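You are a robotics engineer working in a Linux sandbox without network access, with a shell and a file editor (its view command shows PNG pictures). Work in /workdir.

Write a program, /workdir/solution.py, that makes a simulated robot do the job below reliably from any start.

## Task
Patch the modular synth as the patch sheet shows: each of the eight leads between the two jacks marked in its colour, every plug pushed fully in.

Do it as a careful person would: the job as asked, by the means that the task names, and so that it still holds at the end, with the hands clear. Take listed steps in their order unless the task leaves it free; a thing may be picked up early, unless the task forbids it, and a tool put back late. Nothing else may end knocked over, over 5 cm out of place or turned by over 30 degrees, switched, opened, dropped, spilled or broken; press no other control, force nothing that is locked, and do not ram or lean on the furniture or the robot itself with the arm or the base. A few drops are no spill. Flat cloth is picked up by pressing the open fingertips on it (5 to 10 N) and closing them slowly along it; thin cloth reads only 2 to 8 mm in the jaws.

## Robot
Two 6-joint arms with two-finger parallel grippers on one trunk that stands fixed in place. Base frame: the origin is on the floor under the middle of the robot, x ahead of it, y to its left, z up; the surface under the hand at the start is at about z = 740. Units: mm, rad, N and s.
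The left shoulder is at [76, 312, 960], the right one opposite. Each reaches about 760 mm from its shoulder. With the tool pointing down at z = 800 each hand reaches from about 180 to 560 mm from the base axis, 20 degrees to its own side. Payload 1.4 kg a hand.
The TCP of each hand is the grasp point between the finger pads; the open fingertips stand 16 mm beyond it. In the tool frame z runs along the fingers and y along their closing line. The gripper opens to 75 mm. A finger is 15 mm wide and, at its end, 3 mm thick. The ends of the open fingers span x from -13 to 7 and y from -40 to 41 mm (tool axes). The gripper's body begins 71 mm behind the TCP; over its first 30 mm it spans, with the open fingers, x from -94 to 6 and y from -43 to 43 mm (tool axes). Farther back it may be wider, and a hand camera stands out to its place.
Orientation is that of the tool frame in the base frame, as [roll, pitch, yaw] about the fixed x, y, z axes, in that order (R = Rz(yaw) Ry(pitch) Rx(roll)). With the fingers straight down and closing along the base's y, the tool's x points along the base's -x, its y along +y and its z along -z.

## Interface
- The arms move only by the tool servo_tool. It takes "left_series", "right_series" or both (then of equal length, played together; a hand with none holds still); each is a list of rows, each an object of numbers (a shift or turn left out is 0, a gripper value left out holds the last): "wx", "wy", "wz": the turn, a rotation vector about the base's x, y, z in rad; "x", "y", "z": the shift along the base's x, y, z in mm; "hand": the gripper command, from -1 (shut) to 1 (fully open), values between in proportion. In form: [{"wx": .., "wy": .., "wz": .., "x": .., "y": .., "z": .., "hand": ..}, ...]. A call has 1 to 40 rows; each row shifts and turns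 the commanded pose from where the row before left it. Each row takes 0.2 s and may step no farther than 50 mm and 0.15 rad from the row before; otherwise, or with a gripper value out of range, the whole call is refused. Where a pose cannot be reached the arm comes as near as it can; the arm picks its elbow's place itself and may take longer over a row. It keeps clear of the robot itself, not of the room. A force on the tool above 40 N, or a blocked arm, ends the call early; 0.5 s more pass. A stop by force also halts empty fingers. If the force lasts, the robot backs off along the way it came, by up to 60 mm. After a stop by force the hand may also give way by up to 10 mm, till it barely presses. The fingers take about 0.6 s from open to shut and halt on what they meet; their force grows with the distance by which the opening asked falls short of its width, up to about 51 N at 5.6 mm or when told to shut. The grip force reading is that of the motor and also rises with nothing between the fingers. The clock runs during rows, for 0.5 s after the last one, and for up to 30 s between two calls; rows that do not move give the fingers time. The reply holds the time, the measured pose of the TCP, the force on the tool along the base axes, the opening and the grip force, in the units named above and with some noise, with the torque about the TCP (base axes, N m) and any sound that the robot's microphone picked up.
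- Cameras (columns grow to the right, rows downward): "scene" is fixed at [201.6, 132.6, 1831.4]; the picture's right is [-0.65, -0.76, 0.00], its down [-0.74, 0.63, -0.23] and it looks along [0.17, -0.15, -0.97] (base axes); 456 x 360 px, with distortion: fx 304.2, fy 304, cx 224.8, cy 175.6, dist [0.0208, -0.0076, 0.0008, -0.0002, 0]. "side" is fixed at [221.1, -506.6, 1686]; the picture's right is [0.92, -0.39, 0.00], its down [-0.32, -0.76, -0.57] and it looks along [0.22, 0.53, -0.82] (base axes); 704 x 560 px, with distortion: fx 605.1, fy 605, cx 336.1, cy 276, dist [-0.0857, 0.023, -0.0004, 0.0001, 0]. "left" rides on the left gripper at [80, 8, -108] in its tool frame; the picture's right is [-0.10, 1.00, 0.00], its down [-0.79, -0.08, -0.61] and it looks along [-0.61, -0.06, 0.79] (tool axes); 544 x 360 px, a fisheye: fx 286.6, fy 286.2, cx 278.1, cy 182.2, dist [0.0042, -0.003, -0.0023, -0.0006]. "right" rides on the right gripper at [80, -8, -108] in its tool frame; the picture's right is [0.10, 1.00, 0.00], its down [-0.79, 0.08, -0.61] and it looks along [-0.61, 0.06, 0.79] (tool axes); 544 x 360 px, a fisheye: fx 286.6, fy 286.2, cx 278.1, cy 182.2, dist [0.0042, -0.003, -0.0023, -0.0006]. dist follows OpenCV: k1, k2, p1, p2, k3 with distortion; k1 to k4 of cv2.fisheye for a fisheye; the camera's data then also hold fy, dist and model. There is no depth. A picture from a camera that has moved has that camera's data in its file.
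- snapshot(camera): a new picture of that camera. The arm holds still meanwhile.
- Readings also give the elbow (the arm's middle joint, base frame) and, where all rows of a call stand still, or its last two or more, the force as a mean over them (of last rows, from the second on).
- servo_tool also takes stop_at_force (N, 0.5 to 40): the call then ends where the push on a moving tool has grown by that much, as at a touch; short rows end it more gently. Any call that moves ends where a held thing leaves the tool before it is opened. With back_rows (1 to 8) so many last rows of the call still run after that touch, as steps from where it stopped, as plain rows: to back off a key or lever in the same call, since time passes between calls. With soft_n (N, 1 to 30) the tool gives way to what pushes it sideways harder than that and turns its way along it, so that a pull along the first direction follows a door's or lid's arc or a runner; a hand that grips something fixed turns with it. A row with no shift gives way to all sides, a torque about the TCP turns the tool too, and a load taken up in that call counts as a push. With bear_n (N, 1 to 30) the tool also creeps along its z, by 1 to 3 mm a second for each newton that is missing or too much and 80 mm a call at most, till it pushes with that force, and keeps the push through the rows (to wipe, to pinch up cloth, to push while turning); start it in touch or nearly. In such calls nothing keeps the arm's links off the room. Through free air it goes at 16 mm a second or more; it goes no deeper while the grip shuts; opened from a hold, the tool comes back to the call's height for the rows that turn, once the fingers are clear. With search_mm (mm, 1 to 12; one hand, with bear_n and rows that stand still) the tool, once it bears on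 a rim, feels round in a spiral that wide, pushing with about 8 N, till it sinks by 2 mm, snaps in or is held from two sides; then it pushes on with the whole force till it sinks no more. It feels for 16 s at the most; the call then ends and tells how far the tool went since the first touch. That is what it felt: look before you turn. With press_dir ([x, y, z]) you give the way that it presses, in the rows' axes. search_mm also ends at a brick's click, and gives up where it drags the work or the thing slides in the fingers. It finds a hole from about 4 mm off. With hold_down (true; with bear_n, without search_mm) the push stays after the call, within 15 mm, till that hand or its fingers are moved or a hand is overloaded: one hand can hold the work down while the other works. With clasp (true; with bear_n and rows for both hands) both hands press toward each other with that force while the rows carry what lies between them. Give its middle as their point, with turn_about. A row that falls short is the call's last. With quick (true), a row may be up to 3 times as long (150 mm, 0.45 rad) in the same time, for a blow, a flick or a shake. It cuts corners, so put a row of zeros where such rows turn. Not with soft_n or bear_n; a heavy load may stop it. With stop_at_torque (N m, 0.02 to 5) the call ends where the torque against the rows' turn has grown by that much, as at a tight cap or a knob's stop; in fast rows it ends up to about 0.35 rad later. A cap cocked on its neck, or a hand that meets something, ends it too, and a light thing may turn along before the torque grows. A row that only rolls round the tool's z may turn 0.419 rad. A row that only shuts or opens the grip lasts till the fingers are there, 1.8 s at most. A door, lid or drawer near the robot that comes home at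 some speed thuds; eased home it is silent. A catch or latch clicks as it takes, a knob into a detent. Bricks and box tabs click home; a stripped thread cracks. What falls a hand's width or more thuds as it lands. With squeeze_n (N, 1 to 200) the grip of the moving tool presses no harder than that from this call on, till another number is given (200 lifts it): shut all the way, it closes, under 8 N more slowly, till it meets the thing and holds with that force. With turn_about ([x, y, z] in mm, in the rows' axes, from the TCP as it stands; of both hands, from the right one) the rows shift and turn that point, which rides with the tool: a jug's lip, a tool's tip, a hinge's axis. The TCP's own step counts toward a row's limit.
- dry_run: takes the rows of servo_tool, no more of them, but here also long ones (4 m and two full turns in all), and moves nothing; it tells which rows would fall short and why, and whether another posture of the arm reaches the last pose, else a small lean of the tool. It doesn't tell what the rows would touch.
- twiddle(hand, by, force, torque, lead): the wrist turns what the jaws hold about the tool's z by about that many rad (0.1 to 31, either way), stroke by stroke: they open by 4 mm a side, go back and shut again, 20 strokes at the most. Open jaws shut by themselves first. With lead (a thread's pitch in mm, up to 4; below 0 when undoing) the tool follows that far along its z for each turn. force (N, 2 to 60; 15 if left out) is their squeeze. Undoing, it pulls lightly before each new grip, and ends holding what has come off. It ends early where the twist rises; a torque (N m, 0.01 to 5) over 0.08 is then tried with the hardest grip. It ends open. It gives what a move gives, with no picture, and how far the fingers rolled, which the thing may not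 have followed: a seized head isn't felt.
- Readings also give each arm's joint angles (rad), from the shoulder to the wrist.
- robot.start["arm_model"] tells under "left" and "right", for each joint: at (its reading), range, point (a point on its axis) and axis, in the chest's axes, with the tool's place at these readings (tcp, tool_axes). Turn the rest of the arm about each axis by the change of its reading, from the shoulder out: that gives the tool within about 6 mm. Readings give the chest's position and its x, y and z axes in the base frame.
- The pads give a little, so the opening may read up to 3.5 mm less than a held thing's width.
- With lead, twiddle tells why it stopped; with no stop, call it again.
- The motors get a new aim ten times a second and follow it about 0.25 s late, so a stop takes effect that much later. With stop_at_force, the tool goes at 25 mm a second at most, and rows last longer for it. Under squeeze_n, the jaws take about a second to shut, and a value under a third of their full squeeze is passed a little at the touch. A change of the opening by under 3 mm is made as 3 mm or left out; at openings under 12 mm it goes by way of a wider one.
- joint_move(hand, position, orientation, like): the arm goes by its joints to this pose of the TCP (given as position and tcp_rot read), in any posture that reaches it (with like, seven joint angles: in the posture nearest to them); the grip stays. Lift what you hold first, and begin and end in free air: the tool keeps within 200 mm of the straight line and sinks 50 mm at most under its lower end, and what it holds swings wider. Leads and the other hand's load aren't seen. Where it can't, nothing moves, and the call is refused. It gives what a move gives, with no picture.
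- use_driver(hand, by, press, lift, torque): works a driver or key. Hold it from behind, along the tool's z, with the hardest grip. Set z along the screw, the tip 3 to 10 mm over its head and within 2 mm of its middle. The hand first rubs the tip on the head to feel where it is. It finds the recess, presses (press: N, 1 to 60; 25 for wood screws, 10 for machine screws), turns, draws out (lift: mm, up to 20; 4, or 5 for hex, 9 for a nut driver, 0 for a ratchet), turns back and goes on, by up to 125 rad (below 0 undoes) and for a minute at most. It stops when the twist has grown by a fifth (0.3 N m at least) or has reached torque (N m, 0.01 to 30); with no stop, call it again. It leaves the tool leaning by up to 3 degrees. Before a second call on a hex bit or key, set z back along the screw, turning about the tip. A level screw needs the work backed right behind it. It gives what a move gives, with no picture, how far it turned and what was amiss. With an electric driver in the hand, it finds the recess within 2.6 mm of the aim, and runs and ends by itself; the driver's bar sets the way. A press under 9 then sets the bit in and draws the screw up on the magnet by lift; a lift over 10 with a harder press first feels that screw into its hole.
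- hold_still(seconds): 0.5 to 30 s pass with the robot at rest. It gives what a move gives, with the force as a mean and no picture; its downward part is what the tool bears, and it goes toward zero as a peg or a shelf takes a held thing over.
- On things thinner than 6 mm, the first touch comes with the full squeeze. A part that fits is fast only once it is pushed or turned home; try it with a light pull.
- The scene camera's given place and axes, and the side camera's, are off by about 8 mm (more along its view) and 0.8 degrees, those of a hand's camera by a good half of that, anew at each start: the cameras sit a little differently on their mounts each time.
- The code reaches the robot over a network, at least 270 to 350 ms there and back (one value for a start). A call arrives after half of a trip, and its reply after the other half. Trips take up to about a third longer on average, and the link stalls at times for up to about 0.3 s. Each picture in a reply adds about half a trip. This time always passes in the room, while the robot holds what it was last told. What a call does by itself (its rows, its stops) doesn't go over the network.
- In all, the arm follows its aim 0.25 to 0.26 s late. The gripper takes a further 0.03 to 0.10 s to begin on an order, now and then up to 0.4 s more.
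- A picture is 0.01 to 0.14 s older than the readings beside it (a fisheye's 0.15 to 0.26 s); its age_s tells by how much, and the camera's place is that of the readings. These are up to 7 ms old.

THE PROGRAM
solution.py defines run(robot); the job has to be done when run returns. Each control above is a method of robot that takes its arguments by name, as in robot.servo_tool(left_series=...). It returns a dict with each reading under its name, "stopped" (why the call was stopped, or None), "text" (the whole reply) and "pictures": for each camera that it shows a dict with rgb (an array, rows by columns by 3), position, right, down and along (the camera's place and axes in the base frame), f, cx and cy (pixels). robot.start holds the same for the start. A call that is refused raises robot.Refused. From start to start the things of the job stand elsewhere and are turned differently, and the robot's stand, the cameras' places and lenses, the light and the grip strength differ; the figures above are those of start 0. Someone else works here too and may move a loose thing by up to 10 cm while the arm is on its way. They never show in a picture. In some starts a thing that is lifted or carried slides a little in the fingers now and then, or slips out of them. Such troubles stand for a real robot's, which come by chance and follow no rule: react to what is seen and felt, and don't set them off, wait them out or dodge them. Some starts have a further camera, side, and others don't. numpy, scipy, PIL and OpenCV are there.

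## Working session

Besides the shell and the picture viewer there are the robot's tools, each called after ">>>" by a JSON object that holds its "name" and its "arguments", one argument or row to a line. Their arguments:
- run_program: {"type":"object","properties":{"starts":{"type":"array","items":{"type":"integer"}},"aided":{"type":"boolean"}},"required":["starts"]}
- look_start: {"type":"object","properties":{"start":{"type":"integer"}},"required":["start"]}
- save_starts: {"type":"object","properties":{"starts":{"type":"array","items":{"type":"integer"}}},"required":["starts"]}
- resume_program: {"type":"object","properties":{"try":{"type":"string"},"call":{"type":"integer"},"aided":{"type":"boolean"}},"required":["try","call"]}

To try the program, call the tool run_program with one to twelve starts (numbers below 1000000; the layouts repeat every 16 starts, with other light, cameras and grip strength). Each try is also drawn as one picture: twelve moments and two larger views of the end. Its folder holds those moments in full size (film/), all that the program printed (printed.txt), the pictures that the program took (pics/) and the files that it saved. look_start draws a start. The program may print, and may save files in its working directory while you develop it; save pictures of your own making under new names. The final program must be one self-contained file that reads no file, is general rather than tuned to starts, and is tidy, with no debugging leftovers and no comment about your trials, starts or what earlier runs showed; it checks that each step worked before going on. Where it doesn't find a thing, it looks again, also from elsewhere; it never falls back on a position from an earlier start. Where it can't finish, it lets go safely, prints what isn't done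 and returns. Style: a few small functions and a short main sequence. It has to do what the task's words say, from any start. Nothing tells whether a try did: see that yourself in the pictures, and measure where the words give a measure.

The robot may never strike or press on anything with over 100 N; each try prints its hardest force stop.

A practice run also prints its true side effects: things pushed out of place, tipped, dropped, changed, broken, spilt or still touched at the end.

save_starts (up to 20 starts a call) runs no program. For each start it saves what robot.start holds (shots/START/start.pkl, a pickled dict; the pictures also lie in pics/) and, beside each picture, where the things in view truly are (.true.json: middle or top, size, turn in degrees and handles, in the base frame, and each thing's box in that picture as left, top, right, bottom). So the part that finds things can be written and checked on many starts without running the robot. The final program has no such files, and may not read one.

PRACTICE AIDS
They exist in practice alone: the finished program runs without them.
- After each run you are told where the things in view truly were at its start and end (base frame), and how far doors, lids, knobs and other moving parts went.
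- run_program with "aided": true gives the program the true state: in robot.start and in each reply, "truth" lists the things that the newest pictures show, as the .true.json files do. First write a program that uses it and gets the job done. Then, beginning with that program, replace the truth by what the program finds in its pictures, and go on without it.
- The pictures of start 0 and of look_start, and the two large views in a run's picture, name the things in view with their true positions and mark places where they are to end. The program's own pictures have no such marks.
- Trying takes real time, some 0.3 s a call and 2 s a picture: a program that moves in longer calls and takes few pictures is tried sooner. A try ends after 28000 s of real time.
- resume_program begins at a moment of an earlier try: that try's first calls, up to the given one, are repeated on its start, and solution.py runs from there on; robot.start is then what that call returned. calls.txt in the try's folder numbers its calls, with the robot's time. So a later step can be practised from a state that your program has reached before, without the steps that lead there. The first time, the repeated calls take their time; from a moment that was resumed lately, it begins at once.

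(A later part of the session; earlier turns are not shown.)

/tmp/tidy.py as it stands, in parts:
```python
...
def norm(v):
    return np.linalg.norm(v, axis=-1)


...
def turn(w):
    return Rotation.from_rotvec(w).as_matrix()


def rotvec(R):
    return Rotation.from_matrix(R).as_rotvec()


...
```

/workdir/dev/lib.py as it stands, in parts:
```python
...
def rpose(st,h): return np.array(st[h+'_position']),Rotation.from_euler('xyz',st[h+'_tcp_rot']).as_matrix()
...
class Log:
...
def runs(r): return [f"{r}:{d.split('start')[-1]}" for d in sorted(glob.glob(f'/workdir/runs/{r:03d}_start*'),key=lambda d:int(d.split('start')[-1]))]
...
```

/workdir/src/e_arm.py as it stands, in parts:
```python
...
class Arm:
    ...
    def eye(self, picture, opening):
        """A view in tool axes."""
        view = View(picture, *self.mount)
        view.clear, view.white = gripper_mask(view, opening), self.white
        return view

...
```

```bash
cd /workdir; cat src/f_survey.py; cat src/a_geom.py
```

```text
# ---------------------------------------------------------------- getting to know the bench

def calibrate_camera(bench, arm):
    """Fits the camera's mount from pictures of the open fingers over the table."""
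    pictures = [arm.robot.start['pictures'][arm.hand]]
    for y in (330, 250, 170):
        travel(bench, arm, arm.solve(np.array([380, SIDE[arm.hand] * y, 930]), leaning(0, 0.14)), opening=75)
        pictures.append(arm.robot.snapshot(camera=arm.hand)['pictures'][arm.hand])
        mount = fit_mount(arm.hand, pictures)
        if mount:
            arm.mount = mount
            return


def sight_synth(bench, arm):
    """A view with the whole panel in it, and the panel's frame as that view has it."""
    s = SIDE[arm.hand]
    for x, y, lean in ((470, 100, 0.38), (450, 0, 0.45), (450, 200, 0.38), (420, 100, 0.2)):
        travel(bench, arm, arm.solve(np.array([x, s * y, 930]), leaning(-0.35 * s, lean)), opening=SLIT)
        view = arm.picture()
        frame = locate_panel(view, np.arange(410, 700, 7.0), PANEL)
        if frame and view.met > 170:
            return view, frame
    raise Setback('the synth was not found')


def panel_white(view, frame):
    X, tone = panel_regions()
    uv = view.project(frame[0] + X[(tone > 0) & (np.abs(X[:, 1] + MODULE / 2) > MODULE / 2)] @ frame[1].T)
    return np.median(chroma(sample(view.rgb, uv[sample(view.clear, uv) > 0.99])), 0)


def levelled(frame):
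    return np.r_[frame[0][:2], PANEL], about(2, rotvec(frame[1])[2])


def calibrate_arms(bench):
    """Corrects the synth's place and the joints' readings, so that they agree best with all views of the panel."""
    def misses(x):
        D, parts = about(2, x[2]), [x[3:] / 0.035]
        for arm, offset in zip(bench.arms.values(), x[3:].reshape(2, 6)):
            q, seen_p, seen_R = map(np.array, zip(*arm.sights))
            p, R, _ = forward(arm.hand, q + offset)
            parts += [(seen_p @ D.T + [*x[:2], 0] - p) / 1.5, rotvec(D @ seen_R @ R.transpose(0, 2, 1)) / 0.008]
        return np.concatenate(parts, axis=None)

    x = least_squares(misses, np.zeros(15), loss='soft_l1', x_scale='jac').x
    D, shift = about(2, x[2]), np.r_[x[:2], 0]
    say('calibrate', D @ bench.synth[0] + shift - bench.synth[0], np.degrees(x[2]), np.degrees(x[3:]).round(1), [len(a.sights) for a in bench.arms.values()])
    bench.synth = D @ bench.synth[0] + shift, D @ bench.synth[1]
    for arm, offset in zip(bench.arms.values(), x[3:].reshape(2, 6)):
        arm.sights = [(q, D @ p + shift, D @ R) for q, p, R in arm.sights]
        arm.offset = arm.usual_offset = offset


def find_synth(bench):
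    for arm in bench.arms.values():
        calibrate_camera(bench, arm)
        outer = arm.picture()
        inner, frame = sight_synth(bench, arm)
        arm.white, bench.synth = panel_white(inner, frame), bench.synth or levelled(frame)
        for view in (outer, inner):
            if register(view, frame, 8, 0.02):
                view.t, view.R = bench.place((view.t - frame[0]) @ frame[1]), bench.synth[1] @ frame[1].T @ view.R
                arm.trust(view)
        if not arm.sights:
            raise Setback('the synth was not seen clearly')
    calibrate_arms(bench)


def check_synth(bench):
    """Notices if the synth has been moved."""
    arm = bench.arms['left' if bench.synth[0][1] > 0 else 'right']
    travel(bench, arm, viewpoint(bench, arm, around(bench.synth[0], 60, 160), np.array([-170, 0, 200])), opening=SLIT)
    view = arm.picture()
    frame = locate_panel(view, np.arange(410, 700, 7.0), PANEL)
    say('check synth', view.met, frame and frame[0] - bench.synth[0])
    if frame and (norm(frame[0] - bench.synth[0]) > 9 or norm(rotvec(frame[1] @ bench.synth[1].T)) > 0.04):
        bench.synth = levelled(frame)


def read_patch(bench):
    """Reads the sheet from one place after another until two readings agree."""
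    readings = []
    for aside, distance in ((60, 300), (0, 270), (120, 330), (-40, 300), (60, 380), (150, 270)) * 2:
        for arm in list(bench.arms.values())[::-1 if bench.synth[0][1] < 0 else 1]:
            middle = bench.sheet[0] if bench.sheet else bench.synth[0] + [250, 0, 115]
            offset = np.array([-distance, aside * SIDE[arm.hand], 85])
            travel(bench, arm, viewpoint(bench, arm, around(middle - 15 * UP, 0, 190, 45), offset), opening=SLIT)
            view = arm.picture()
            frame = locate_panel(view, np.arange(660, 960, 10.0), 907, SHEET_SLOPE, SHEET_SCALE)
            patch = frame and read_sheet(view, frame)
            say('sheet', view.met, bool(patch))
            if patch:
                bench.sheet = frame
                if patch in readings:
                    bench.patch = patch
                    return
                readings.append(patch)
                break
    raise Setback('the patch sheet could not be read')


# ---------------------------------------------------------------- finding a lead

def free_space(bench, colour):
    """A test for the places where a loose part of that lead can be."""
    def allowed(X):
        tied = [norm(X - bench.jack(jack)) < 270 for jack in bench.filled_jacks(colour)] or [bench.inset(X) > 5]
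        return np.all([X[:, 0] > 270, X[:, 0] < 800, np.abs(X[:, 1]) < 650, bench.room(X) > 0, *tied], axis=0)
    return allowed


def look_at(bench, point, span, offset):
    arm = bench.arms['left' if point[1] + offset[1] > 0 else 'right']
    travel(bench, arm, viewpoint(bench, arm, around(point, span, span), offset), opening=SLIT, still=1)
    return bench.look(arm)


def front_edge(bench, view, y):
    """The x of the table's front edge near this y: where its colour ends, or else the view of it."""
    xs = np.arange(430, 220, -5.0)
    X = np.stack(grid(xs, y + np.arange(-90, 91, 10), [TABLE]), 1).reshape(len(xs), -1, 3)
    uv = view.project(X)
    seen = (sample(view.clear, uv) > 0.99) & (bench.room(X) > 15)
    tones = np.log(sample(view.rgb, uv) + 20)
    rows = np.flatnonzero(seen.sum(1) > 4)
    tones = median_filter(np.reshape([np.median(tones[row, seen[row]], 0) for row in rows], (-1, 3)), (7, 1))
    ends = rows[:-2][norm(tones[2:] - tones[:-2]) > 0.25]
    return xs[np.r_[ends, rows[-1:], 0][0]] - 5


def survey_leads(bench):
    """Notes roughly where each loose lead lies, and how far the table reaches."""
    spots = [np.array([x, bench.synth[0][1] + s * aside, TABLE])
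             for s in (1, -1) for x, aside in ((400, 110), (400, 300), (540, 290), (660, 290))]
    views = [look_at(bench, spot, 100, np.array([-130, 0, 290])) for spot in spots]
    if bench.edge is None:
        bench.edge = np.array([(spots[i][1], front_edge(bench, views[i], spots[i][1])) for i in (5, 4, 0, 1)]).T
    for colour in [colour for colour in COLOURS if not bench.filled_jacks(colour)]:
        plugs = max((find_plugs([(view, colour_map(bench, view, colour))], free_space(bench, colour))
                     for view in views), key=lambda plugs: sum(plug.score - 0.45 for plug in plugs))
        if plugs:
            bench.seen[colour] = np.mean([plug.middle for plug in plugs], axis=0)
        say('survey', colour, plugs and bench.seen[colour].round(), sum(plug.score - 0.45 for plug in plugs), bench.edge[1])
    ys = [place[1] for place in (*bench.seen.values(), bench.place([0, 170, 0]), bench.place([0, -170, 0]))]
    bench.span = bench.span or (min(ys), max(ys))


def lying_plugs(bench, colour, place):
    view = look_at(bench, place, 70, np.array([-90, 0, 245]))
    return find_plugs([(view, colour_map(bench, view, colour))], free_space(bench, colour))


def measured_plugs(bench, colour, place):
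    """The plugs near a place, however they are tilted, from the best pair of views that both show the panel."""
    sights, found = [], []
    for offset in ((-120, 110, 190), (-120, -110, 190), (-10, 140, 200), (-10, -140, 200)):
        view = look_at(bench, place + 15 * UP, 60, np.array(offset) + RNG.normal(0, 12, 3))
        if view.met:
            sight = view, colour_map(bench, view, colour)
            found += [find_plugs([sight, other], free_space(bench, colour))
                      for other in sights if norm(other[0].t - view.t) > 90]
            sights.append(sight)
        found = sorted(filter(None, found), key=lambda plugs: -plugs[0].score)
        say('met', view.met, [round(float(plugs[0].score), 2) for plugs in found])
        if found and found[0][0].score > 0.68:
            break
    return found[0] if found else []


def searches(bench, colour, flat):
    """The ways and places in which to look for a lead's loose plugs, one after the other."""
    if bench.filled_jacks(colour):
        yield measured_plugs, bench.seen[colour]
        for aside, distance in ((0, 10), (110, 40), (-110, 40), (0, -75), (0, -170)):
            yield measured_plugs, bench.before_synth(jack_place(bench.filled_jacks(colour)[0])[1] + aside, distance)
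        return
    if colour in bench.seen:
        for method in (lying_plugs, measured_plugs)[::1 if flat else -1]:
            yield method, bench.seen[colour]
    survey_leads(bench)
    if colour in bench.seen:
        yield lying_plugs, bench.seen[colour]


def sightings(bench, colour, flat):
    """Goes through the searches twice, the second time for a colour that is faint, as in glare or in shadow."""
    for bench.faint in (None, colour):
        for method, place in searches(bench, colour, flat):
            plugs = method(bench, colour, place)[:len(bench.open_jacks(colour))]
            say('found', colour, [(q.middle.round(), round(np.degrees(np.arctan2(q.axis[1], q.axis[0]))), round(np.degrees(np.arcsin(-q.axis[2]))), round(q.score, 2).item()) for q in plugs], truth(colour), bench.faint)
            if plugs:
                yield plugs, bench.faint


def find_lead(bench, colour, flat):
    """The loose plugs of a lead: the first that are seen clearly, or else the likeliest."""
    found = []
    for plugs, faint in sightings(bench, colour, flat):
        found.append((plugs, faint))
        if plugs[0].score > 0.58:
            break
    if not found:
        raise Setback('the lead was not found')
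    plugs, bench.faint = max(found, key=lambda sighting: sighting[0][0].score)
    bench.seen[colour] = plugs[0].middle
    return [plug for plug in plugs if plug.score > plugs[0].score - 0.2]
from collections import namedtuple

import cv2
import numpy as np
from scipy.ndimage import median_filter
from scipy.optimize import least_squares
from scipy.spatial.transform import Rotation

SIDE = {'left': 1.0, 'right': -1.0}
OTHER = {'left': 'right', 'right': 'left'}
UP = np.array([0.0, 0.0, 1.0])
TABLE = 740.0
PANEL = 792.5
RNG = np.random.default_rng(0)


# ---------------------------------------------------------------- geometry

def norm(v):
    return np.linalg.norm(v, axis=-1)


def unit(v):
    v = np.asarray(v, float)
    return v / np.maximum(norm(v), 1e-12)[..., None]


def turn(w):
    return Rotation.from_rotvec(w).as_matrix()


def rotvec(R):
    return Rotation.from_matrix(R).as_rotvec()


def about(axis, angle):
    angle = np.asarray(angle, float)
    R = np.zeros(angle.shape + (3, 3))
    i, j = (axis + 1) % 3, (axis + 2) % 3
    R[..., axis, axis] = 1
    R[..., i, i] = R[..., j, j] = np.cos(angle)
    R[..., j, i] = np.sin(angle)
    R[..., i, j] = -np.sin(angle)
    return R


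def heading(angle):
    return np.stack([np.cos(angle), np.sin(angle), 0 * np.asarray(angle)], -1)


def grid(*axes):
    return [a.ravel() for a in np.meshgrid(*axes, indexing='ij')]


def maximise(score, spread, rounds=7, count=300):
    """Cross-entropy search around zero; score takes one candidate in each row."""
    spread = np.asarray(spread, float)
    mean, cov = np.zeros(len(spread)), np.diag(spread ** 2)
    best = mean
    for i in range(rounds):
        x = np.vstack([best, RNG.multivariate_normal(mean, cov, count * (3 if i == 0 else 1))])
        value = score(x)
        top = np.argsort(-value)[:count // 10]
        best, mean = x[top[0]], x[top].mean(0)
        cov = 1.2 * np.cov(x[top].T) + np.diag(spread ** 2) * 1e-4
    return best, value[top[0]]


# ---------------------------------------------------------------- arm model

DOWN = np.diag([-1.0, 1.0, -1.0])
WRIST_TO_TCP = np.array([44.0, 0.0, 166.3])
Q_LOW = np.array([-2.583, -1.535, 0.035, -1.535, 0.035, -2.059])
Q_HIGH = np.array([3.019, 2.059, 3.054, 1.535, 3.106, 2.059])


def leaning(azimuth, lean, roll=0.0):
    """Tool axes for fingers that lean toward an azimuth, the camera underneath."""
    return about(2, azimuth) @ about(0, roll) @ about(1, -np.asarray(lean)) @ DOWN


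def forward(hand, q):
    """TCP, tool axes and the places of shoulder, elbow and both wrist joints."""
    s = SIDE[hand]
    R1 = about(2, -s * q[..., 0])
    R2 = R1 @ about(1, q[..., 1])
    R3 = R2 @ about(1, q[..., 2] - np.pi / 2)
    R4 = R3 @ about(1, q[..., 3] - np.pi / 2)
    R = R4 @ about(0, s * (q[..., 4] - np.pi / 2)) @ about(2, s * q[..., 5]) @ DOWN
    shoulder = np.array([60, 300 * s, 960.1]) + R1 @ [20, 0, 0]
    elbow = shoulder + R2 @ [0, 0, 264]
    pitch = elbow + R3 @ [245, 0, 60]
    wrist = pitch + R4 @ [0, 0, -74]
    return wrist + R @ WRIST_TO_TCP, R, np.stack([shoulder, elbow, pitch, wrist], -2)


def inverse(hand, p, R):
    """Joint angles for a tool pose, and the room left to the nearest limit (rad)."""
    s = SIDE[hand]
    w = p - R @ WRIST_TO_TCP - [60, 300 * s, 960.1]
    azimuth = np.arctan2(w[..., 1], w[..., 0])
    M = about(2, -azimuth) @ R @ DOWN
    pitch = np.arctan2(M[..., 0, 2], M[..., 2, 2])
    yaw = -np.arcsin(np.clip(M[..., 1, 2], -1, 1))
    roll = np.arctan2(M[..., 1, 0], M[..., 1, 1])
    r = np.hypot(w[..., 0], w[..., 1]) - 20 + 74 * np.sin(pitch)
    z = w[..., 2] + 74 * np.cos(pitch)
    span, forearm = np.hypot(r, z), np.hypot(245, 60)
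    upper = np.arctan2(r, z) - np.arccos(np.clip((span ** 2 + 264 ** 2 - forearm ** 2) / (528 * span), -1, 1))
    lower = np.arctan2(60, 245) - np.arctan2(z - 264 * np.cos(upper), r - 264 * np.sin(upper))
    q = np.stack([-s * azimuth, upper, lower - upper + np.pi / 2, pitch - lower + np.pi / 2,
                  s * yaw + np.pi / 2, s * roll], -1)
    return q, np.minimum(np.minimum(q - Q_LOW, Q_HIGH - q).min(-1), (264 + forearm - span) / 100)


def jacobian(hand, q, point):
    """Motion (mm, rad) of a point that rides on the tool, for each joint."""
    p, R, _ = forward(hand, q)
    ps, Rs, _ = forward(hand, q + 1e-5 * np.eye(6))
    return np.c_[ps + Rs @ (R.T @ (point - p)) - point, rotvec(Rs @ R.T)].T / 1e-5
```

```bash
cd /workdir; cat dev/t109.py; echo ------; cat dev/t110.py; cat dev/n.sh dev/seg.sh; ls
```

```text
# overshoot of relax: how far the hand is from where the press began
from lib import *
for r in [x for a in sys.argv[1].split(',') for x in runs(int(a))]:
    L=Log(r); ns=sorted(L.calls)
    for n in ns:
        c=L.calls[n]
        if c['name']!='servo_tool' or n+2 not in L.calls or n-2 not in L.calls: continue
        h=[k for k in c['kw'] if k.endswith('series')][0][:-7]
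        ls=[len(L.calls[k]['kw'].get(h+'_series',[])) if L.calls[k]['name']=='servo_tool' else 0 for k in (n,n+1,n+2)]
        if ls!=[5,2,1] or 'hand' in L.calls[n+2]['kw'][h+'_series'][0]: continue
        S=[np.array([[w.get(a,0) for a in 'x y z wx wy wz'.split()] for w in L.calls[k]['kw'][h+'_series']]).sum(0) for k in (n,n+1,n+2)]
        print(r,n,h,*[f'{norm(s[:3]):.0f} {norm(s[3:]):.2f}' for s in S])
------
# tracked lead at each snap, and the greatest lead of each press
from lib import *
S=[];M=[]
for r in runs(33)+runs(30):
    L=Log(r); ns=sorted(L.calls)
    for n in ns:
        c=L.calls[n]
        if c['name']!='servo_tool' or n+2 not in L.calls or n-2 not in L.calls: continue
        h=[k for k in c['kw'] if k.endswith('series')][0][:-7]
        ls=[len(L.calls[k]['kw'].get(h+'_series',[])) if L.calls[k]['name']=='servo_tool' else 0 for k in (n,n+1,n+2)]
        if ls!=[5,2,1] or 'hand' in L.calls[n+2]['kw'][h+'_series'][0]: continue
        s=np.array([[w.get(a,0) for a in 'x y z wx wy wz'.split()] for w in c['kw'][h+'_series']]).sum(0)
        snap=any('snap' in str(L.calls[k]['r'].get('heard')) for k in (n-1,n-2))
        M.append((norm(s[:3]),norm(s[3:]),snap,r,n))
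for m in sorted(M)[-22:]: print(f'{m[0]:.0f} {m[1]:.2f}',*m[2:],end='; ')
print(np.percentile([m[:2] for m in M if m[2]],[50,90,99,100],axis=0))
#!/bin/bash
# n.sh run start : compact notes
sed -E 's/array\(//g; s/np\.float64\(([^)]*)\)/\1/g; s/np\.int64\(([^)]*)\)/\1/g; s/\.0([],) ])/\1/g; s/([0-9])\.([], ])/\1\2/g; s/ +/ /g; s/\[ /[/g; s/ \]/]/g; s/\]\)/]/g; s/ ,/,/g' /workdir/runs/$(printf %03d $1)_start$2/notes.txt
#!/bin/bash
# seg.sh run start from to [grep]
/workdir/dev/n.sh $1 $2 | awk -v a=$3 -v b=$4 '{n=substr($1,2)+0; if(n>=a&&n<=b) print}' | sed -E 's/^\[([0-9]+) [0-9]+s\]/\1/; s/(\.[0-9])[0-9]/\1/g' | grep -E "${5:-.}" | cut -c1-170
dev
pics
runs
shots
solution.py
src
src_ctx10
src_ctx12
src_ctx13
src_ctx4
src_ctx5
src_ctx6
src_ctx7
src_ctx8
src_ctx9
start0
v
```

```bash
cd /workdir/dev; python t110.py; cat lib.py | head -60
```

```text
91 0.35 False 30:38 1632; 93 0.35 True 30:46 750; 94 0.35 True 33:48 415; 94 0.35 True 33:48 1184; 94 0.33 True 30:36 229; 96 0.36 True 30:51 253; 98 0.35 True 33:45 778; 98 0.37 False 33:62 677; 100 0.37 False 33:45 1284; 100 0.38 True 30:46 548; 101 0.39 False 30:46 1335; 105 0.40 True 30:55 1476; 106 0.40 True 33:62 646; 107 0.42 False 33:62 1273; 111 0.43 False 33:62 1309; 113 0.43 True 33:45 1596; 115 0.44 True 33:44 1479; 119 0.46 False 30:46 1371; 119 0.46 True 30:30 636; 125 0.46 True 30:36 374; 147 0.57 False 33:43 1349; 172 0.68 False 33:50 1296; [[ 43.32   0.16]
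 [ 70.34   0.27]
 [111.95   0.43]
 [125.45   0.46]]
import glob,pickle,sys
for f in sorted(glob.glob('/workdir/src/[a-y]_*.py')): exec(compile(open(f).read(),f,'exec'))
np.set_printoptions(precision=2,suppress=True,linewidth=200)
from mont import mont,snaps,rundir
def start(s): return pickle.load(open(f'/workdir/shots/{s}/start.pkl','rb'))
def given(p):
    u,_,v=np.linalg.svd(np.array([p['right'],p['down'],p['along']],float).T); return np.array(p['position'],float),u@v
def rpose(st,h): return np.array(st[h+'_position']),Rotation.from_euler('xyz',st[h+'_tcp_rot']).as_matrix()
def draw(im,uv,s,col=(255,0,0),r=1):
    for u in np.asarray(uv).reshape(-1,2):
        if np.abs(u).max()<5000: cv2.circle(im,tuple(((u+.5)*s*16-8).astype(int)),int(r*16),col,-1,cv2.LINE_AA,4)
    return im
def big(rgb,s): return cv2.resize(np.clip(rgb,0,255).astype(np.uint8),None,fx=s,fy=s,interpolation=cv2.INTER_CUBIC)
class Log:
    def __init__(s,r):
        s.dir=rundir(r); s.calls={}; s.looks={}; s.recs=[]
        with open(s.dir+'/log.pk','rb') as f:
            while True:
                try: k,n,kw=pickle.load(f)
                except Exception: break
                if k=='start': s.start=kw['r']
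                elif k=='call': s.calls[n]=kw
                elif k=='look': s.looks[n]=kw
                else: s.recs.append((k,n,kw))
        s.snaps=[n for n,c in s.calls.items() if c['name']=='snapshot']
    def pic(s,n):
        c=s.calls[n]; p=c['r']['pictures'][c['kw']['camera']]; return dict(p,rgb=cv2.imdecode(p['rgb'],1))
    def view(s,n):
        l=s.looks[n]; a=l['state']['arms'][l['hand']]; v=View(s.pic(n),*a['mount']); v.clear=gripper_mask(v,l['opening']); v.white=a['white']; v.t,v.R,v.met=l['t'],l['R'],l['met']; v.synth=l['state']['synth']; v.mount=a['mount']; return v
    def img(s,n,flip=True):
        im=s.pic(n)['rgb']; im=(im[::-1,::-1] if flip else im).copy(); return cv2.putText(im,s.dir.split('_')[-1][5:]+':'+str(n)+s.calls[n]['kw']['camera'][0],(3,14),0,.5,(255,255,0),1,cv2.LINE_AA)
    def truth(s,n,c): return [(t['centre'],t.get('tilt')) for t in s.calls[n]['r'].get('truth') or [] if t['name'].startswith(c) and 'plug' in t['name']]
def runs(r): return [f"{r}:{d.split('start')[-1]}" for d in sorted(glob.glob(f'/workdir/runs/{r:03d}_start*'),key=lambda d:int(d.split('start')[-1]))]
say=lambda *a:None; FIRST={c:1 for c in COLOURS}
```

```bash
cd /workdir/dev; cat > t112.py <<'EOF'
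# lead of the goal over the pose before the last nudge, for the greatest presses
from lib import *
M=[]
for r in runs(33)+runs(30):
    L=Log(r); ns=sorted(L.calls)
    for n in ns:
        c=L.calls[n]
        if c['name']!='servo_tool' or n+2 not in L.calls or n-3 not in L.calls: continue
        h=[k for k in c['kw'] if k.endswith('series')][0][:-7]
        ls=[len(L.calls[k]['kw'].get(h+'_series',[])) if L.calls[k]['name']=='servo_tool' else 0 for k in (n,n+1,n+2)]
        if ls!=[5,2,1] or 'hand' in L.calls[n+2]['kw'][h+'_series'][0]: continue
        rows=np.array([[w.get(a,0) for a in 'x y z wx wy wz'.split()] for w in c['kw'][h+'_series']])
        Rm=np.eye(3)
        for w in rows: Rm=turn(w[3:])@Rm
        k=[k for k in range(n-1,n-8,-1) if L.calls[k]['name']=='servo_tool']
        Rl=rpose(L.calls[k[0]]['r'],h)[1]; Rb=rpose(L.calls[k[1]]['r'],h)[1]
        goal=Rm.T@Rl
        snap=[ 'snap' in str(L.calls[j]['r'].get('heard')) for j in k[:2]]
        M.append((norm(rotvec(goal@Rb.T)),norm(rotvec(Rm)),snap,r,n,norm(np.array(L.calls[k[0]]['r'][h+'_force']))))
for m in sorted(M)[-20:]: print(f'{m[0]:.2f} {m[1]:.2f}',*m[2:5],round(m[5]))
EOF
python t112.py
```

```text
0.36 0.30 [False, False] 33:48 542 16
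0.36 0.35 [False, True] 33:48 1184 23
0.36 0.43 [False, False] 33:62 1309 22
0.36 0.27 [False, True] 33:40 1103 25
0.37 0.35 [False, True] 33:48 415 34
0.37 0.36 [False, True] 33:53 1707 22
0.37 0.36 [False, True] 30:51 253 32
0.38 0.35 [False, True] 33:45 778 23
0.39 0.38 [False, True] 30:46 548 23
0.41 0.39 [False, False] 30:46 1335 18
0.41 0.40 [False, True] 30:55 1476 22
0.41 0.40 [False, True] 33:62 646 18
0.44 0.43 [False, True] 33:45 1596 23
0.45 0.44 [False, True] 33:44 1479 14
0.47 0.46 [False, True] 30:36 374 32
0.47 0.46 [False, True] 30:30 636 24
0.48 0.46 [False, False] 30:46 1371 25
0.49 0.42 [False, False] 33:62 1273 14
0.64 0.57 [False, False] 33:43 1349 6
0.74 0.68 [False, False] 33:50 1296 7
```

```bash
cd /workdir/dev; cat > t113.py <<'EOF'
from lib import *
for a in sys.argv[1:]:
    r,n=a.rsplit(',',1); n=int(n); L=Log(r)
    h=[k for k in L.calls[n]['kw'] if k.endswith('series')][0][:-7]
    k=n-1; ks=[]
    while True:
        c=L.calls[k]
        if c['name']=='servo_tool':
            rows=c['kw'][h+'_series']
            if len(rows)==3 and rows[-1]=={'x':0}: ks.append(k)
            else: break
        k-=1
    Rc=rpose(L.calls[k]['r'],h)[1]; Rb=Rc
    print(a)
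    for k in ks[::-1]+[n,n+1,n+2]:
        for w in L.calls[k]['kw'][h+'_series']: Rc=turn([w.get(x,0) for x in ('wx','wy','wz')])@Rc
        Rn=rpose(L.calls[k]['r'],h)[1]
        print('  ',k,f'goal-before {norm(rotvec(Rc@Rb.T)):.2f} goal-after {norm(rotvec(Rc@Rn.T)):.2f}',L.calls[k]['r'][h+'_force'],L.calls[k]['r'].get('heard'))
        Rb=Rn
EOF
python t113.py 33:43,1349 33:50,1296 33:62,1273 30:46,1371
```

```text
33:43,1349
   1327 goal-before 0.11 goal-after 0.06 [2.6, -3.3, 5.4] None
   1329 goal-before 0.10 goal-after 0.09 [2.7, -2.9, 8.9] None
   1331 goal-before 0.15 goal-after 0.13 [1.2, -1.4, 11.8] None
   1333 goal-before 0.24 goal-after 0.17 [-0.6, 2.4, 14.3] None
   1335 goal-before 0.22 goal-after 0.32 [11.2, -8.9, 8.3] None
   1337 goal-before 0.33 goal-after 0.30 [6.0, -2.8, 10.3] None
   1339 goal-before 0.40 goal-after 0.32 [4.4, -2.5, 13.8] None
   1341 goal-before 0.40 goal-after 0.34 [3.9, -1.4, 18.3] None
   1343 goal-before 0.34 goal-after 0.45 [9.3, -9.4, 16.4] None
   1345 goal-before 0.45 goal-after 0.46 [-5.5, 5.2, 8.0] None
   1347 goal-before 0.64 goal-after 0.57 [4.7, -4.3, -0.7] None
   1349 goal-before 0.00 goal-after 0.20 [-11.5, 16.4, -5.9] None
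   1350 goal-before 0.00 goal-after 0.12 [-2.7, 8.0, -6.7] None
   1351 goal-before 0.00 goal-after 0.04 [-4.9, 8.7, -5.9] None
33:50,1296
   1274 goal-before 0.11 goal-after 0.07 [1.9, -2.3, 6.4] None
   1276 goal-before 0.15 goal-after 0.12 [-0.9, 1.5, 8.0] None
   1278 goal-before 0.22 goal-after 0.20 [-0.3, 1.3, 12.6] None
   1280 goal-before 0.34 goal-after 0.28 [1.9, -2.4, 15.1] None
   1282 goal-before 0.30 goal-after 0.34 [1.7, -1.3, 19.0] None
   1284 goal-before 0.35 goal-after 0.39 [4.1, -1.8, 20.9] None
   1286 goal-before 0.50 goal-after 0.44 [7.6, -6.1, 20.9] None
   1288 goal-before 0.51 goal-after 0.46 [4.8, -0.8, 22.7] None
   1290 goal-before 0.48 goal-after 0.57 [-1.1, -1.2, 11.3] None
   1292 goal-before 0.67 goal-after 0.64 [3.8, -1.6, 2.4] None
   1294 goal-before 0.74 goal-after 0.68 [5.9, -3.6, 1.4] None
   1296 goal-before 0.00 goal-after 0.15 [-5.4, 8.4, -2.4] None
   1297 goal-before 0.00 goal-after 0.11 [-5.3, 6.9, 7.3] pop
   1298 goal-before 0.00 goal-after 0.24 [-0.6, 1.4, 2.0] None
33:62,1273
   1255 goal-before 0.09 goal-after 0.05 [-5.0, -2.6, 4.9] None
   1257 goal-before 0.13 goal-after 0.11 [-8.4, 3.4, 4.7] None
   1259 goal-before 0.24 goal-after 0.22 [-5.2, -0.1, 2.6] None
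   1261 goal-before 0.29 goal-after 0.29 [2.7, -4.4, 8.4] None
   1263 goal-before 0.37 goal-after 0.31 [-2.2, -0.1, 4.0] None
   1265 goal-before 0.32 goal-after 0.36 [5.0, -4.0, 10.4] None
   1267 goal-before 0.32 goal-after 0.37 [1.3, -4.5, 14.4] None
   1269 goal-before 0.45 goal-after 0.39 [2.0, -1.3, 14.6] None
   1271 goal-before 0.49 goal-after 0.42 [3.0, -2.9, 13.8] None
   1273 goal-before 0.00 goal-after 0.04 [-11.5, 2.6, 2.7] None
   1274 goal-before 0.00 goal-after 0.00 [-8.1, -0.8, 0.3] None
   1275 goal-before 0.00 goal-after 0.00 [-13.0, 2.2, 0.2] None
30:46,1371
   1349 goal-before 0.09 goal-after 0.06 [-8.1, -6.1, 3.9] None
   1351 goal-before 0.14 goal-after 0.12 [-7.0, 0.2, 2.4] None
   1353 goal-before 0.23 goal-after 0.21 [-1.0, -5.3, 5.5] None
   1355 goal-before 0.24 goal-after 0.23 [-3.7, 0.9, 6.6] None
   1357 goal-before 0.32 goal-after 0.31 [-2.5, -1.7, 8.7] None
   1359 goal-before 0.36 goal-after 0.35 [0.6, -2.3, 10.8] None
   1361 goal-before 0.40 goal-after 0.39 [1.2, -3.7, 13.7] None
   1363 goal-before 0.42 goal-after 0.41 [3.0, -3.4, 16.5] None
   1365 goal-before 0.43 goal-after 0.43 [2.9, -4.9, 21.2] None
   1367 goal-before 0.44 goal-after 0.42 [0.2, -1.3, 23.1] None
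   1369 goal-before 0.48 goal-after 0.46 [2.6, -4.9, 23.9] None
   1371 goal-before 0.00 goal-after 0.05 [-16.1, 1.2, 9.2] None
   1372 goal-before 0.00 goal-after 0.01 [-11.1, -2.3, 3.4] None
   1373 goal-before 0.00 goal-after 0.00 [-8.6, -5.8, 3.4] None
```

```bash
cd /workdir; for d in runs/0{27,29,30,33}_start*; do grep -h "check synth" $d/notes.txt | sed -E 's/^\[([0-9]+) [0-9]+s\]/\1/; s/ +/ /g' | sed "s|^|${d#runs/} |" | cut -c1-90; done
```

```text
027_start24 734 check synth 213 [-0.14 -1.63 1.44]
027_start24 744 check synth 213 [-0.34 -1.24 0.43]
027_start24 757 check synth 208 [-0.51 -1.58 0.93]
027_start24 767 check synth 210 [-0.69 -0.92 0.48]
027_start24 1339 check synth 204 [2.34 0.67 1.8 ]
027_start25 273 check synth 225 [ 0.57 -3.65 2.79]
027_start27 275 check synth 224 [-0.42 -0.31 0.52]
029_start30 489 check synth 217 [1.44 0.53 2.07]
029_start30 528 check synth 216 [17.56 4.56 0.97]
029_start30 718 check synth 219 [0.26 1.35 2.24]
029_start30 844 check synth 218 [-0.12 0.27 1.5 ]
029_start30 1408 check synth 205 [-0.73 0.19 0.48]
029_start30 1478 check synth 212 [-0.81 0.66 2.06]
029_start30 1548 check synth 205 [-1.26 1.21 3.62]
029_start30 1618 check synth 193 [-0.79 -0.78 1.31]
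029_start30 1696 check synth 205 [-0.75 1.26 1.8 ]
029_start30 1729 check synth 212 [-0.95 -0.27 1.15]
029_start30 1764 check synth 201 [ 0.61 -1.45 1.82]
029_start30 1828 check synth 203 [-9.3 -6.05 2.32]
029_start30 1919 check synth 203 [-1.29 0.84 1.61]
029_start30 1989 check synth 201 [0.15 1.49 1.96]
029_start30 2059 check synth 201 [-0.03 0.93 1.66]
029_start30 2129 check synth 207 [-1.41 1.25 0.34]
029_start30 2278 check synth 191 [-1.01 2.65 2.65]
029_start30 2400 check synth 185 [-26.68 -2.17 2.17]
029_start30 2492 check synth 189 [-1.32 1.94 1.81]
029_start39 402 check synth 218 [-10.84 -3.12 -0.41]
029_start39 513 check synth 222 [ 3.51 -0.87 1.26]
029_start39 1049 check synth 220 [ 2.78 -1.1 0.42]
029_start42 1255 check synth 195 [ 0.62 -0.35 3.07]
029_start42 1393 check synth 197 [-0.08 -0.07 1.81]
029_start42 1531 check synth 189 [ 0.76 -0.39 2.54]
029_start42 2045 check synth 193 [ 0.92 -0.41 2.15]
030_start30 898 check synth 216 [-23.26 -11.71 1.29]
030_start30 1515 check synth 198 [ 0.81 -0.7 2.13]
030_start30 1758 check synth 205 [ 1.09 -1.34 0.78]
030_start30 1959 check synth 199 [0.06 0.94 1.76]
030_start30 2179 check synth 198 [ 0.62 -0.64 0.89]
030_start30 2353 check synth 199 [ 0.06 -0.48 0.43]
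030_start30 2551 check synth 197 [-0.01 0.4 0.63]
030_start30 3053 check synth 195 [0.79 0.3 1.55]
030_start30 3197 check synth 192 [0.21 0.77 1.98]
030_start32 566 check synth 221 [-0.22 -1.39 2.07]
030_start32 625 check synth 217 [ 0.11 -0.54 2.55]
030_start32 657 check synth 216 [-0.35 -2.03 3.31]
030_start32 691 check synth 211 [-0.19 -1.35 1.66]
030_start32 727 check synth 219 [-0.05 -1.49 2.58]
030_start32 753 check synth 214 [-0.83 -0.9 0.68]
030_start32 1575 check synth 203 [-0.03 -0.01 1.23]
030_start32 1810 check synth 209 [1.55 0.15 2.86]
030_start32 2197 check synth 196 [0.88 1.15 0.83]
030_start32 2241 check synth 202 [-0.12 -1.74 2.43]
030_start32 2263 check synth 199 [-0.11 -0.72 1. ]
030_start32 2291 check synth 200 [-0.62 -2.2 2.4 ]
030_start32 2333 check synth 206 [ 0.15 -0.11 1.75]
030_start32 2343 check synth 204 [-0.9 -0.09 0.36]
030_start32 2361 check synth 204 [0.88 0.51 1.72]
030_start32 2383 check synth 200 [ 0.1 -0.49 1.08]
030_start32 2401 check synth 197 [ 0.85 -0.07 2.4 ]
030_start32 2429 check synth 203 [ 1.01 -0.28 1.54]
030_start32 2730 check synth 201 [0.74 0.6 1.1 ]
030_start32 2765 check synth 206 [1.07 0.16 2.34]
030_start32 2890 check synth 204 [0.82 0.6 1.07]
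030_start33 560 check synth 210 [ 0.46 -0.46 1.21]
030_start33 773 check synth 219 [-2.2 -2.11 0.61]
030_start38 375 check synth 224 [ 1.82 -0.35 1.23]
030_start38 832 check synth 224 [ 0.86 -2.64 -0.2 ]
030_start51 1428 check synth 206 [0.55 0.5 0.86]
030_start58 1449 check synth 208 [-1.24 0.17 1. ]
033_start40 597 check synth 213 [ 0.6 -0.24 1.75]
033_start40 834 check synth 229 [-24.77 -7.38 0.41]
033_start40 900 check synth 225 [0.72 0.69 0.65]
033_start40 2194 check synth 199 [-3.75 -2.21 0.25]
033_start40 2328 check synth 196 [-3.02 -2.05 0.9 ]
033_start40 2480 check synth 199 [-2.46 -2.24 0.57]
033_start40 2554 check synth 0 None
033_start40 2582 check synth 0 None
033_start40 2594 check synth 0 None
033_start40 2627 check synth 0 None
033_start40 2657 check synth 80 None
033_start40 2691 check synth 0 None
033_start40 2723 check synth 0 None
033_start40 2750 check synth 0 None
033_start40 2782 check synth 0 None
033_start40 2814 check synth 0 None
033_start40 2845 check synth 0 None
033_start43 1581 check synth 196 [ 33.64 -40.3 1.37]
033_start43 1631 check synth 192 [-0.7 -0.09 1.48]
033_start45 508 check synth 219 [-1.01 -1.84 2.53]
033_start45 533 check synth 225 [-0.53 0.29 1.58]
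033_start45 585 check synth 223 [-0.06 1.79 1.34]
033_start45 611 check synth 221 [0.09 0.33 1.77]
033_start50 1348 check synth 188 [ 20.89 -10.5 2.87]
033_start53 1209 check synth 195 [0.27 0.09 1.8 ]
033_start53 1329 check synth 198 [-0.68 -1.24 1.31]
033_start53 1425 check synth 198 [ 0.18 -0.32 0.61]
```

```bash
cd /workdir; dev/seg.sh 33 40 380 560 | head -70
```

```text
383 closer [-0.7 0.6 0.0] 2.0 0.8
385 closer [-0.9 1.3 0.1] 1.3 0.9
387 down 5.6 -0.0 [1.4 -2.8 1.7] -0.1
388 down 4.7 0.4 [-2.7 1.7 5.6] -0.1
389 down 4.0 0.3 [-2.4 -3.2 7.2] -0.2
390 opening 8.3 tip [14.2 0 27.1] slant 54.3 cost 6.1 way [0 0 -1] short 4.0 34 twist -34.7
392 plan (0, 2) left az -25.5 lean 52.3 cost 0.5 eye 30.9
405 held [213, 206, 201] [173, 173, 173, 169] 237.7
405 side 7.8 0.4 1 -3.1 7.5 0.5 []
405 plan (0, 2) left az -25.5 lean 55.8 cost 1.9 eye 30.0
407 hover [-0.1 0.0 3.7]
409 hover [0.1 0.3 1.8]
412 push True [-0.1 0.4 -1.1] cmd [0 0 -4.5] felt [3.4 -1.6 0.7] 0 []
414 push True [-1.5 1.1 -4.1] cmd [0 0 -9] felt [1.6 -2.8 5.1] 0 []
416 push True [-2.8 1.7 -7.7] cmd [0.4 -0.8 -13.5] felt [2.8 -0.7 9] 0 []
420 upright 20.0
423 regrip [-4.0 5.4 3.7]
425 regrip [-1.9 3.3 -0.8]
427 regrip [-1.2 1.9 -2.4]
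429 regrip [-1.3 1.2 -2.2]
433 push True [0.1 0.0 -8.1] cmd [0 0 -4.5] felt [0.3 0.6 2] 0 []
435 push True [0.2 0.0 -8.3] cmd [0.0 0.1 -9] felt [-0.8 1.5 6.6] 0 []
437 push True [0.2 0.1 -8.4] cmd [-0.1 0.6 -13.5] felt [-1.6 1.8 9.9] 0 []
439 push True [0.2 0.1 -9.2] cmd [-0.6 1.1 -18] felt [2.3 -0.8 11.7] 0 []
440 heard snap
441 after [-1.3 1.2 -14.8] [-1 0.8 19.5]
445 foot (0, 2) 195 1.0
447 DONE yellow (0, 2) True
447 calibrate [0.0 -0.1 0] -0 [-3 0.4 -0.4 3.3 -0.6 -3.7 2.9 -0.1 -0.8 -2.9 0.7 0.8] [21, 16]
450 found orange [([655, -256, 744], 115, 0, 0.8), ([691, -239, 744], 115, 0, 0.8)] [] None
450 relocate orange right
454 closer [0.3 2.5 0.7] 1.8 0.8
456 closer [0.0 -0.2 0.0] 0.0 0.8
458 down 2.8 0 [1.9 -0.6 0] 0.0
459 down 2.3 -0.4 [-2.8 0.8 0.9] 0.0
460 opening 8.2 tip [25.2 0 2.1] slant 122.3 cost 9.9 way [-0 0 -1] short 2.3 55.5 twist 63.0
461 lay [402.3 138.2 744.5] -110.0 -0 6.5
467 down 12.5 -0.6 [-1.8 -3.6 4.8] 0.0
468 down 12.0 -0.9 [0.1 -1.3 8.8] 0.1
469 down 11.7 -1.1 [-2.5 -4.4 9.8] 0.0
472 calibrate [0.1 0.1 0] 0.0 [-3 0.5 -0.4 3.3 -0.6 -3.7 3 -0.1 -0.8 -2.9 0.7 0.8] [21, 17]
475 found orange [([401, 142, 744], -104, 0, 0.9), ([503, 221, 744], -18, 0, 0.8)] [] None
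475 take orange left (1, 5) [-97 137]
479 closer [-1.9 -0.9 -0.0] 6.6 0.9
481 closer [1.4 1.2 0.0] 0 1.0
483 down 11.4 -1.2 [1.2 -0.3 4.3] -0.0
484 down 10.6 -0.3 [0.2 0.4 4.7] -0.0
485 down 10.2 0.0 [0.5 0.4 6.8] 0.1
486 opening 7.7 tip [15.8 0 28.5] slant 54 cost 1.0 way [-0 0 -1] short 10.2 16 twist -0.2
490 plan (1, 5) left az -30.5 lean 52 cost 0.6 eye 33.8
503 held [158, 160, 161] [157, 159, 157, 155] 243.0
503 side -0.0 0.6 1 9.5 3 0.1 []
504 plan (1, 5) left az -30.5 lean 52 cost 0.6 eye 33.8
508 SETBACK next_step ['orange'] the lead did not stay in the fingers
512 calibrate [0.0 -0.0 0] -0 [-3 0.5 -0.4 3.3 -0.6 -3.7 2.9 -0.1 -0.8 -2.9 0.7 0.8] [23, 19]
515 met 151 []
518 met 138 [0.8]
518 found orange [([370, 66, 744], 138, 0, 0.8), ([375, 9, 744], 57, 0, 0.8)] [] None
518 take orange left (1, 5) [-110 2]
523 closer [-1.3 0.5 0.0] 1.2 0.8
525 closer [-1.1 -2 -0.0] 1.1 0.8
527 down 5.1 -0.3 [-2.7 3.8 1.3] -0.0
528 down 4.8 -0.2 [0.5 -2.5 3.8] -0.1
529 down 4.1 -0.1 [0.1 -4.1 5.7] -0.3
530 opening 8.2 tip [16.4 0 28.7] slant 54.3 cost 0.9 way [0 0 -1] short 4.1 16 twist -1.2
534 plan (1, 5) left az -30.5 lean 52.3 cost 0.6 eye 33.5
547 held [153, 159, 159] [153, 152, 152, 151] 238.9
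547 side 0.4 0.8 1 0.2 1.5 0.6 []
547 plan (1, 5) left az -30.5 lean 53.8 cost 0.7 eye 30.2
549 hover [0.5 0.2 3.9]
```

```bash
cd /workdir; for d in runs/0{27,29,30,33}_start*; do n=$(grep -c "heard.*pop" $d/notes.txt); [ $n -gt 0 ] && { echo "$d pops: $(grep 'heard.*pop' $d/notes.txt | sed -E 's/^\[([0-9]+).*/\1/' | tr '\n' ' ')"; }; done; ls runs/033_start50 runs/033_start50/pics | head -30; tail -5 runs/033_start50/calls.txt | cut -c1-300; cat dev/t87.py; cat dev/hook.py
```

```text
runs/029_start30 pops: 2391 
runs/029_start39 pops: 395 
runs/033_start40 pops: 637 
runs/033_start50 pops: 1297 
runs/033_start50:
calls.txt
film
film.png
log.pk
notes.txt
pics
printed.txt
solution.py

runs/033_start50/pics:
000_left.json
000_left.png
000_right.json
000_right.png
000_scene.json
000_scene.png
000_side.json
000_side.png
004_left.json
004_left.png
005_left.json
005_left.png
007_left.json
007_left.png
011_right.json
011_right.png
012_right.json
012_right.png
015_right.json
1410 2239.1 s servo_tool
1411 2239.4 s snapshot
1412 2241.2 s servo_tool
1413 2242.8 s servo_tool
1414 2247.3 s servo_tool
# last clear crops of the purple, black and pink plugs of each start (one row per start)
from lib import *
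import re,subprocess
rows=[]
for r in [x for a in sys.argv[1].split(',') for x in (runs(int(a)) if ':' not in a else [a])]:
    L=Log(r); txt=subprocess.run(['./n.sh',*r.split(':')],capture_output=True,text=True).stdout
    done={(int(m[3]),int(m[4])):(int(m[1]),m[2]) for m in re.finditer(r'\[(\d+) \d+s\] DONE (\w+) \((\d), (\d+)\)',txt)}
    ims=[]
    for j,c in (((0,7),'purple'),((1,9),'purple'),((0,8),'black'),((1,10),'black'),((0,6),'pink'),((1,11),'pink')):
        C=[]
        for n,l in L.looks.items():
            if j not in done or l['met']<90 or (n<done[j][0] and not(l['caller']=='sits_home' and n>done[j][0]-4)): continue
            sy=l['state']['synth']; hole=sy[0]+sy[1]@jack_place(j)
            if norm(l['t']-hole)<260: C.append((n,hole,(l['t']-hole)[2]/norm(l['t']-hole)))
        pick=([C[-1],min(C,key=lambda c:c[2])] if C else [])
        for k in range(2):
            im=np.zeros((130,100,3),np.uint8)
            if pick:
                n,hole,_=pick[k]; v=L.view(n); to=unit((v.t-hole)*[1,1,0]); X=hole+4.5*to+np.arange(18,-8,-.2)[:130,None,None]*UP+np.arange(-10,10,.2)[None,:,None]*np.cross(UP,to)
                im=sample(v.rgb,v.project(X)); im=np.clip(im*min(3,230/np.percentile(im,99)),0,255).astype(np.uint8); im[90,:12]=im[90,-12:]=(255,0,0)
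                cv2.putText(im,f"{r.split(':')[1]} {'FB'[j[0]]}{j[1]} {n}",(1,10),0,.36,(0,255,255),1)
            ims.append(im)
    rows.append(np.hstack(ims))
cv2.imwrite('/workdir/v/b.png',np.vstack(rows)[...,::-1])

# ================================================================ development hooks
import pickle, time, sys
np.set_printoptions(precision=2, suppress=True, linewidth=200)
LOG = open('log.pk', 'wb'); T0 = time.time()
def rec(kind, **kw):
    pickle.dump((kind, Proxy.n, kw), LOG); LOG.flush()
def pack(r):
    r = {k: v for k, v in r.items() if k not in ('arm_model',)}
    if 'pictures' in r:
        r['pictures'] = {c: dict(p, rgb=cv2.imencode('.png', p['rgb'])[1]) for c, p in r['pictures'].items() if c in SIDE}
    return r
class Proxy:
    n = 0; t = 0; truth = None
    def __init__(s, robot):
        s.robot, s.start, s.Refused = robot, robot.start, robot.Refused; rec('start', r=pack(robot.start))
    def __getattr__(s, name):
        def f(**kw):
            if Proxy.n > CALLS: raise RuntimeError('call cap')
            r = getattr(s.robot, name)(**kw); Proxy.n += 1; Proxy.t = r.get('time', Proxy.t)
            if name == 'snapshot': Proxy.truth = r.get('truth')
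            rec('call', name=name, kw=kw, r=pack(r))
            if r.get('stopped') and 'as was asked' not in r['stopped']: say('STOP', r['stopped'][:150])
            if r.get('heard'): say('heard', r['heard'])
            return r
        return f
TXT = open('notes.txt', 'w')
def say(*a):
    print(f'[{Proxy.n} {Proxy.t:.0f}s]', *[round(float(x), 2) if isinstance(x, (float, np.floating)) else x for x in a], file=TXT, flush=True)
def truth(c): return [(t['centre'], t.get('tilt')) for t in Proxy.truth or [] if t['name'].startswith(c) and 'plug' in t['name']]
def state(b):
    return dict(synth=b.synth, sheet=b.sheet, patch=b.patch, plugged=set(b.plugged), edge=b.edge, span=b.span, seen=dict(b.seen), arms={h: dict(offset=a.offset, mount=a.mount, white=a.white) for h, a in b.arms.items()})
_look = Bench.look
def look(self, arm, *a, **k):
    o = arm.offset.copy(); v = _look(self, arm, *a, **k)
    p, R, _ = forward(arm.hand, v.joints + o); p1, R1 = arm.tool_of(v)
    rec('look', hand=arm.hand, t=v.t, R=v.R, met=v.met, opening=float(arm.read('opening')), moved=p1 - p, state=state(self), caller=sys._getframe(1).f_code.co_name)
    return v
Bench.look = look
_run = run
def run(robot):
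    try: _run(Proxy(robot))
    except Exception:
        import traceback; say(traceback.format_exc()[-900:]); print("EXC")
    finally: say('end', 'real', time.time() - T0)
```

```bash
cd /workdir; dev/n.sh 33 50 | tail -42 | cut -c1-110; cat dev/fin.py
```

```text
[1330 2096s] met 122 [0.77]
[1330 2096s] found pink [([451, -79, 744], -81, 0, 0.77)] [] None
[1330 2096s] take pink right (1, 11) [-33 -66]
[1335 2108s] closer [20.01 -4.61 2.15] 11.54 0.48
[1337 2111s] closer [5.73 -4.77 1.07] 2.01 0.61
[1339 2114s] down 7.48 -1.84 [-0.1 0.3 1.2] 0.0
[1340 2115s] down 4.84 -0.65 [-1.9 -3.8 2.1] -0.02
[1341 2116s] down 4.62 -0.03 [-2 4.4 5.4] -0.05
[1342 2117s] down 4.1 -0.01 [-4.6 2.8 8.5] -0.03
[1343 2118s] opening 3.5 tip [17.43 0 27.68] slant 57.57 cost 4.96 way [0.32 0.12 -0.94] short 4.1 16 twist 2.
[1343 2118s] SETBACK next_step ['pink'] the plug was missed
[1348 2128s] check synth 188 [20.89 -10.5 2.87]
[1348 2128s] calibrate [-0.04 0.02 0] 0.02 [1.2 -0.3 -0.3 -2.4 1.3 2.1 -1.2 -0.3 0.1 -0.3 -0.2 1.8] [47, 41]
[1351 2139s] met 155 []
[1354 2148s] met 130 [0.85]
[1354 2148s] found pink [([489, -105, 744], -67, 0, 0.85)] [] None
[1354 2148s] take pink right (1, 11) [-27 -68]
[1358 2158s] closer [-2.41 0.25 -0.08] 0.84 1.0
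[1360 2160s] closer [2.53 1.37 0.08] 1.56 1.0
[1362 2163s] down 4.99 0.2 [-4.4 -2.4 2.9] -0.04
[1363 2164s] down 4.63 -0.46 [-4.2 -1.6 5] -0.04
[1364 2165s] down 4.51 -0.2 [-0.3 5.3 6.8] -0.01
[1365 2171s] opening 9 tip [16.22 0 28.86] slant 53.88 cost 3.58 way [0.08 0.03 -1] short 4.51 16 twist 2.2
[1367 2174s] plan (1, 11) right az 18.18 lean 53.88 cost 0.48 eye 30.16
[1380 2200s] held [120, 124, 124] [120, 120, 121, 119] 265.39
[1380 2200s] side -0.41 0.56 1 -5.61 9 0.71 []
[1380 2200s] plan (1, 11) right az 18.18 lean 54.88 cost 3.52 eye 27.33
[1382 2202s] hover [0.15 0.28 3.93]
[1384 2204s] hover [0.83 0.21 3.27]
[1387 2208s] push True [0.42 0.36 -1.73] cmd [0 0 -4.5] felt [2.3 0.6 2.9] 0 []
[1389 2210s] push True [0.58 0.6 -3.55] cmd [0 0 -9] felt [-3.6 -0.7 12.7] 0 []
[1391 2213s] push True [-3.26 -1.52 -8.36] cmd [-1.08 -0.21 -13.5] felt [4.7 1.8 10] 0 []
[1395 2220s] upright 20.0
[1398 2223s] regrip [2.48 -2.44 4.54]
[1400 2226s] regrip [1.46 -1.05 0.78]
[1403 2229s] push True [1.12 -0.33 -7.96] cmd [0 0 -4.5] felt [2.6 -0.1 7.3] 0 []
[1405 2231s] push True [1.04 -0.29 -8.16] cmd [0.78 -0.03 -9] felt [0.4 0 10.8] 0 []
[1406 2234s] heard snap
[1407 2235s] after [-0.64 -1.31 -15] [1.4 0.3 17.5]
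[1411 2239s] foot (1, 11) 119 1.0
[1413 2243s] DONE pink (1, 11) True
[1414 2247s] end real 5617.02
# builds the final, tidy solution.py
import glob,re,ast,sys
src=''.join(open(f).read() for f in sorted(glob.glob('/workdir/src/[a-z]_*.py')))
out=[]
for l in src.splitlines():
    if re.match(r'\s+(say|rec)\(',l) or l.endswith('# DEV'): continue
    out.append(l.replace('  # FINAL',''))
s='\n'.join(out)+'\n'
s=re.sub(r'\n+(# -{20,} .*)\n+(?=[A-Z])',r'\n\n\n\1\n\n',s)
s=re.sub(r'\n+(# -{20,} .*)\n+(?=def |class )',r'\n\n\n\1\n\n',s)
s=re.sub(r'\n{4,}','\n\n\n',s)
ast.parse(s); open(sys.argv[1] if len(sys.argv)>1 else '/workdir/solution.py','w').write(s)
for i,l in enumerate(s.splitlines(),1):
    if len(l)>120: print('long',i,len(l),l.strip()[:60])
print(len(s.splitlines()),'lines')
```

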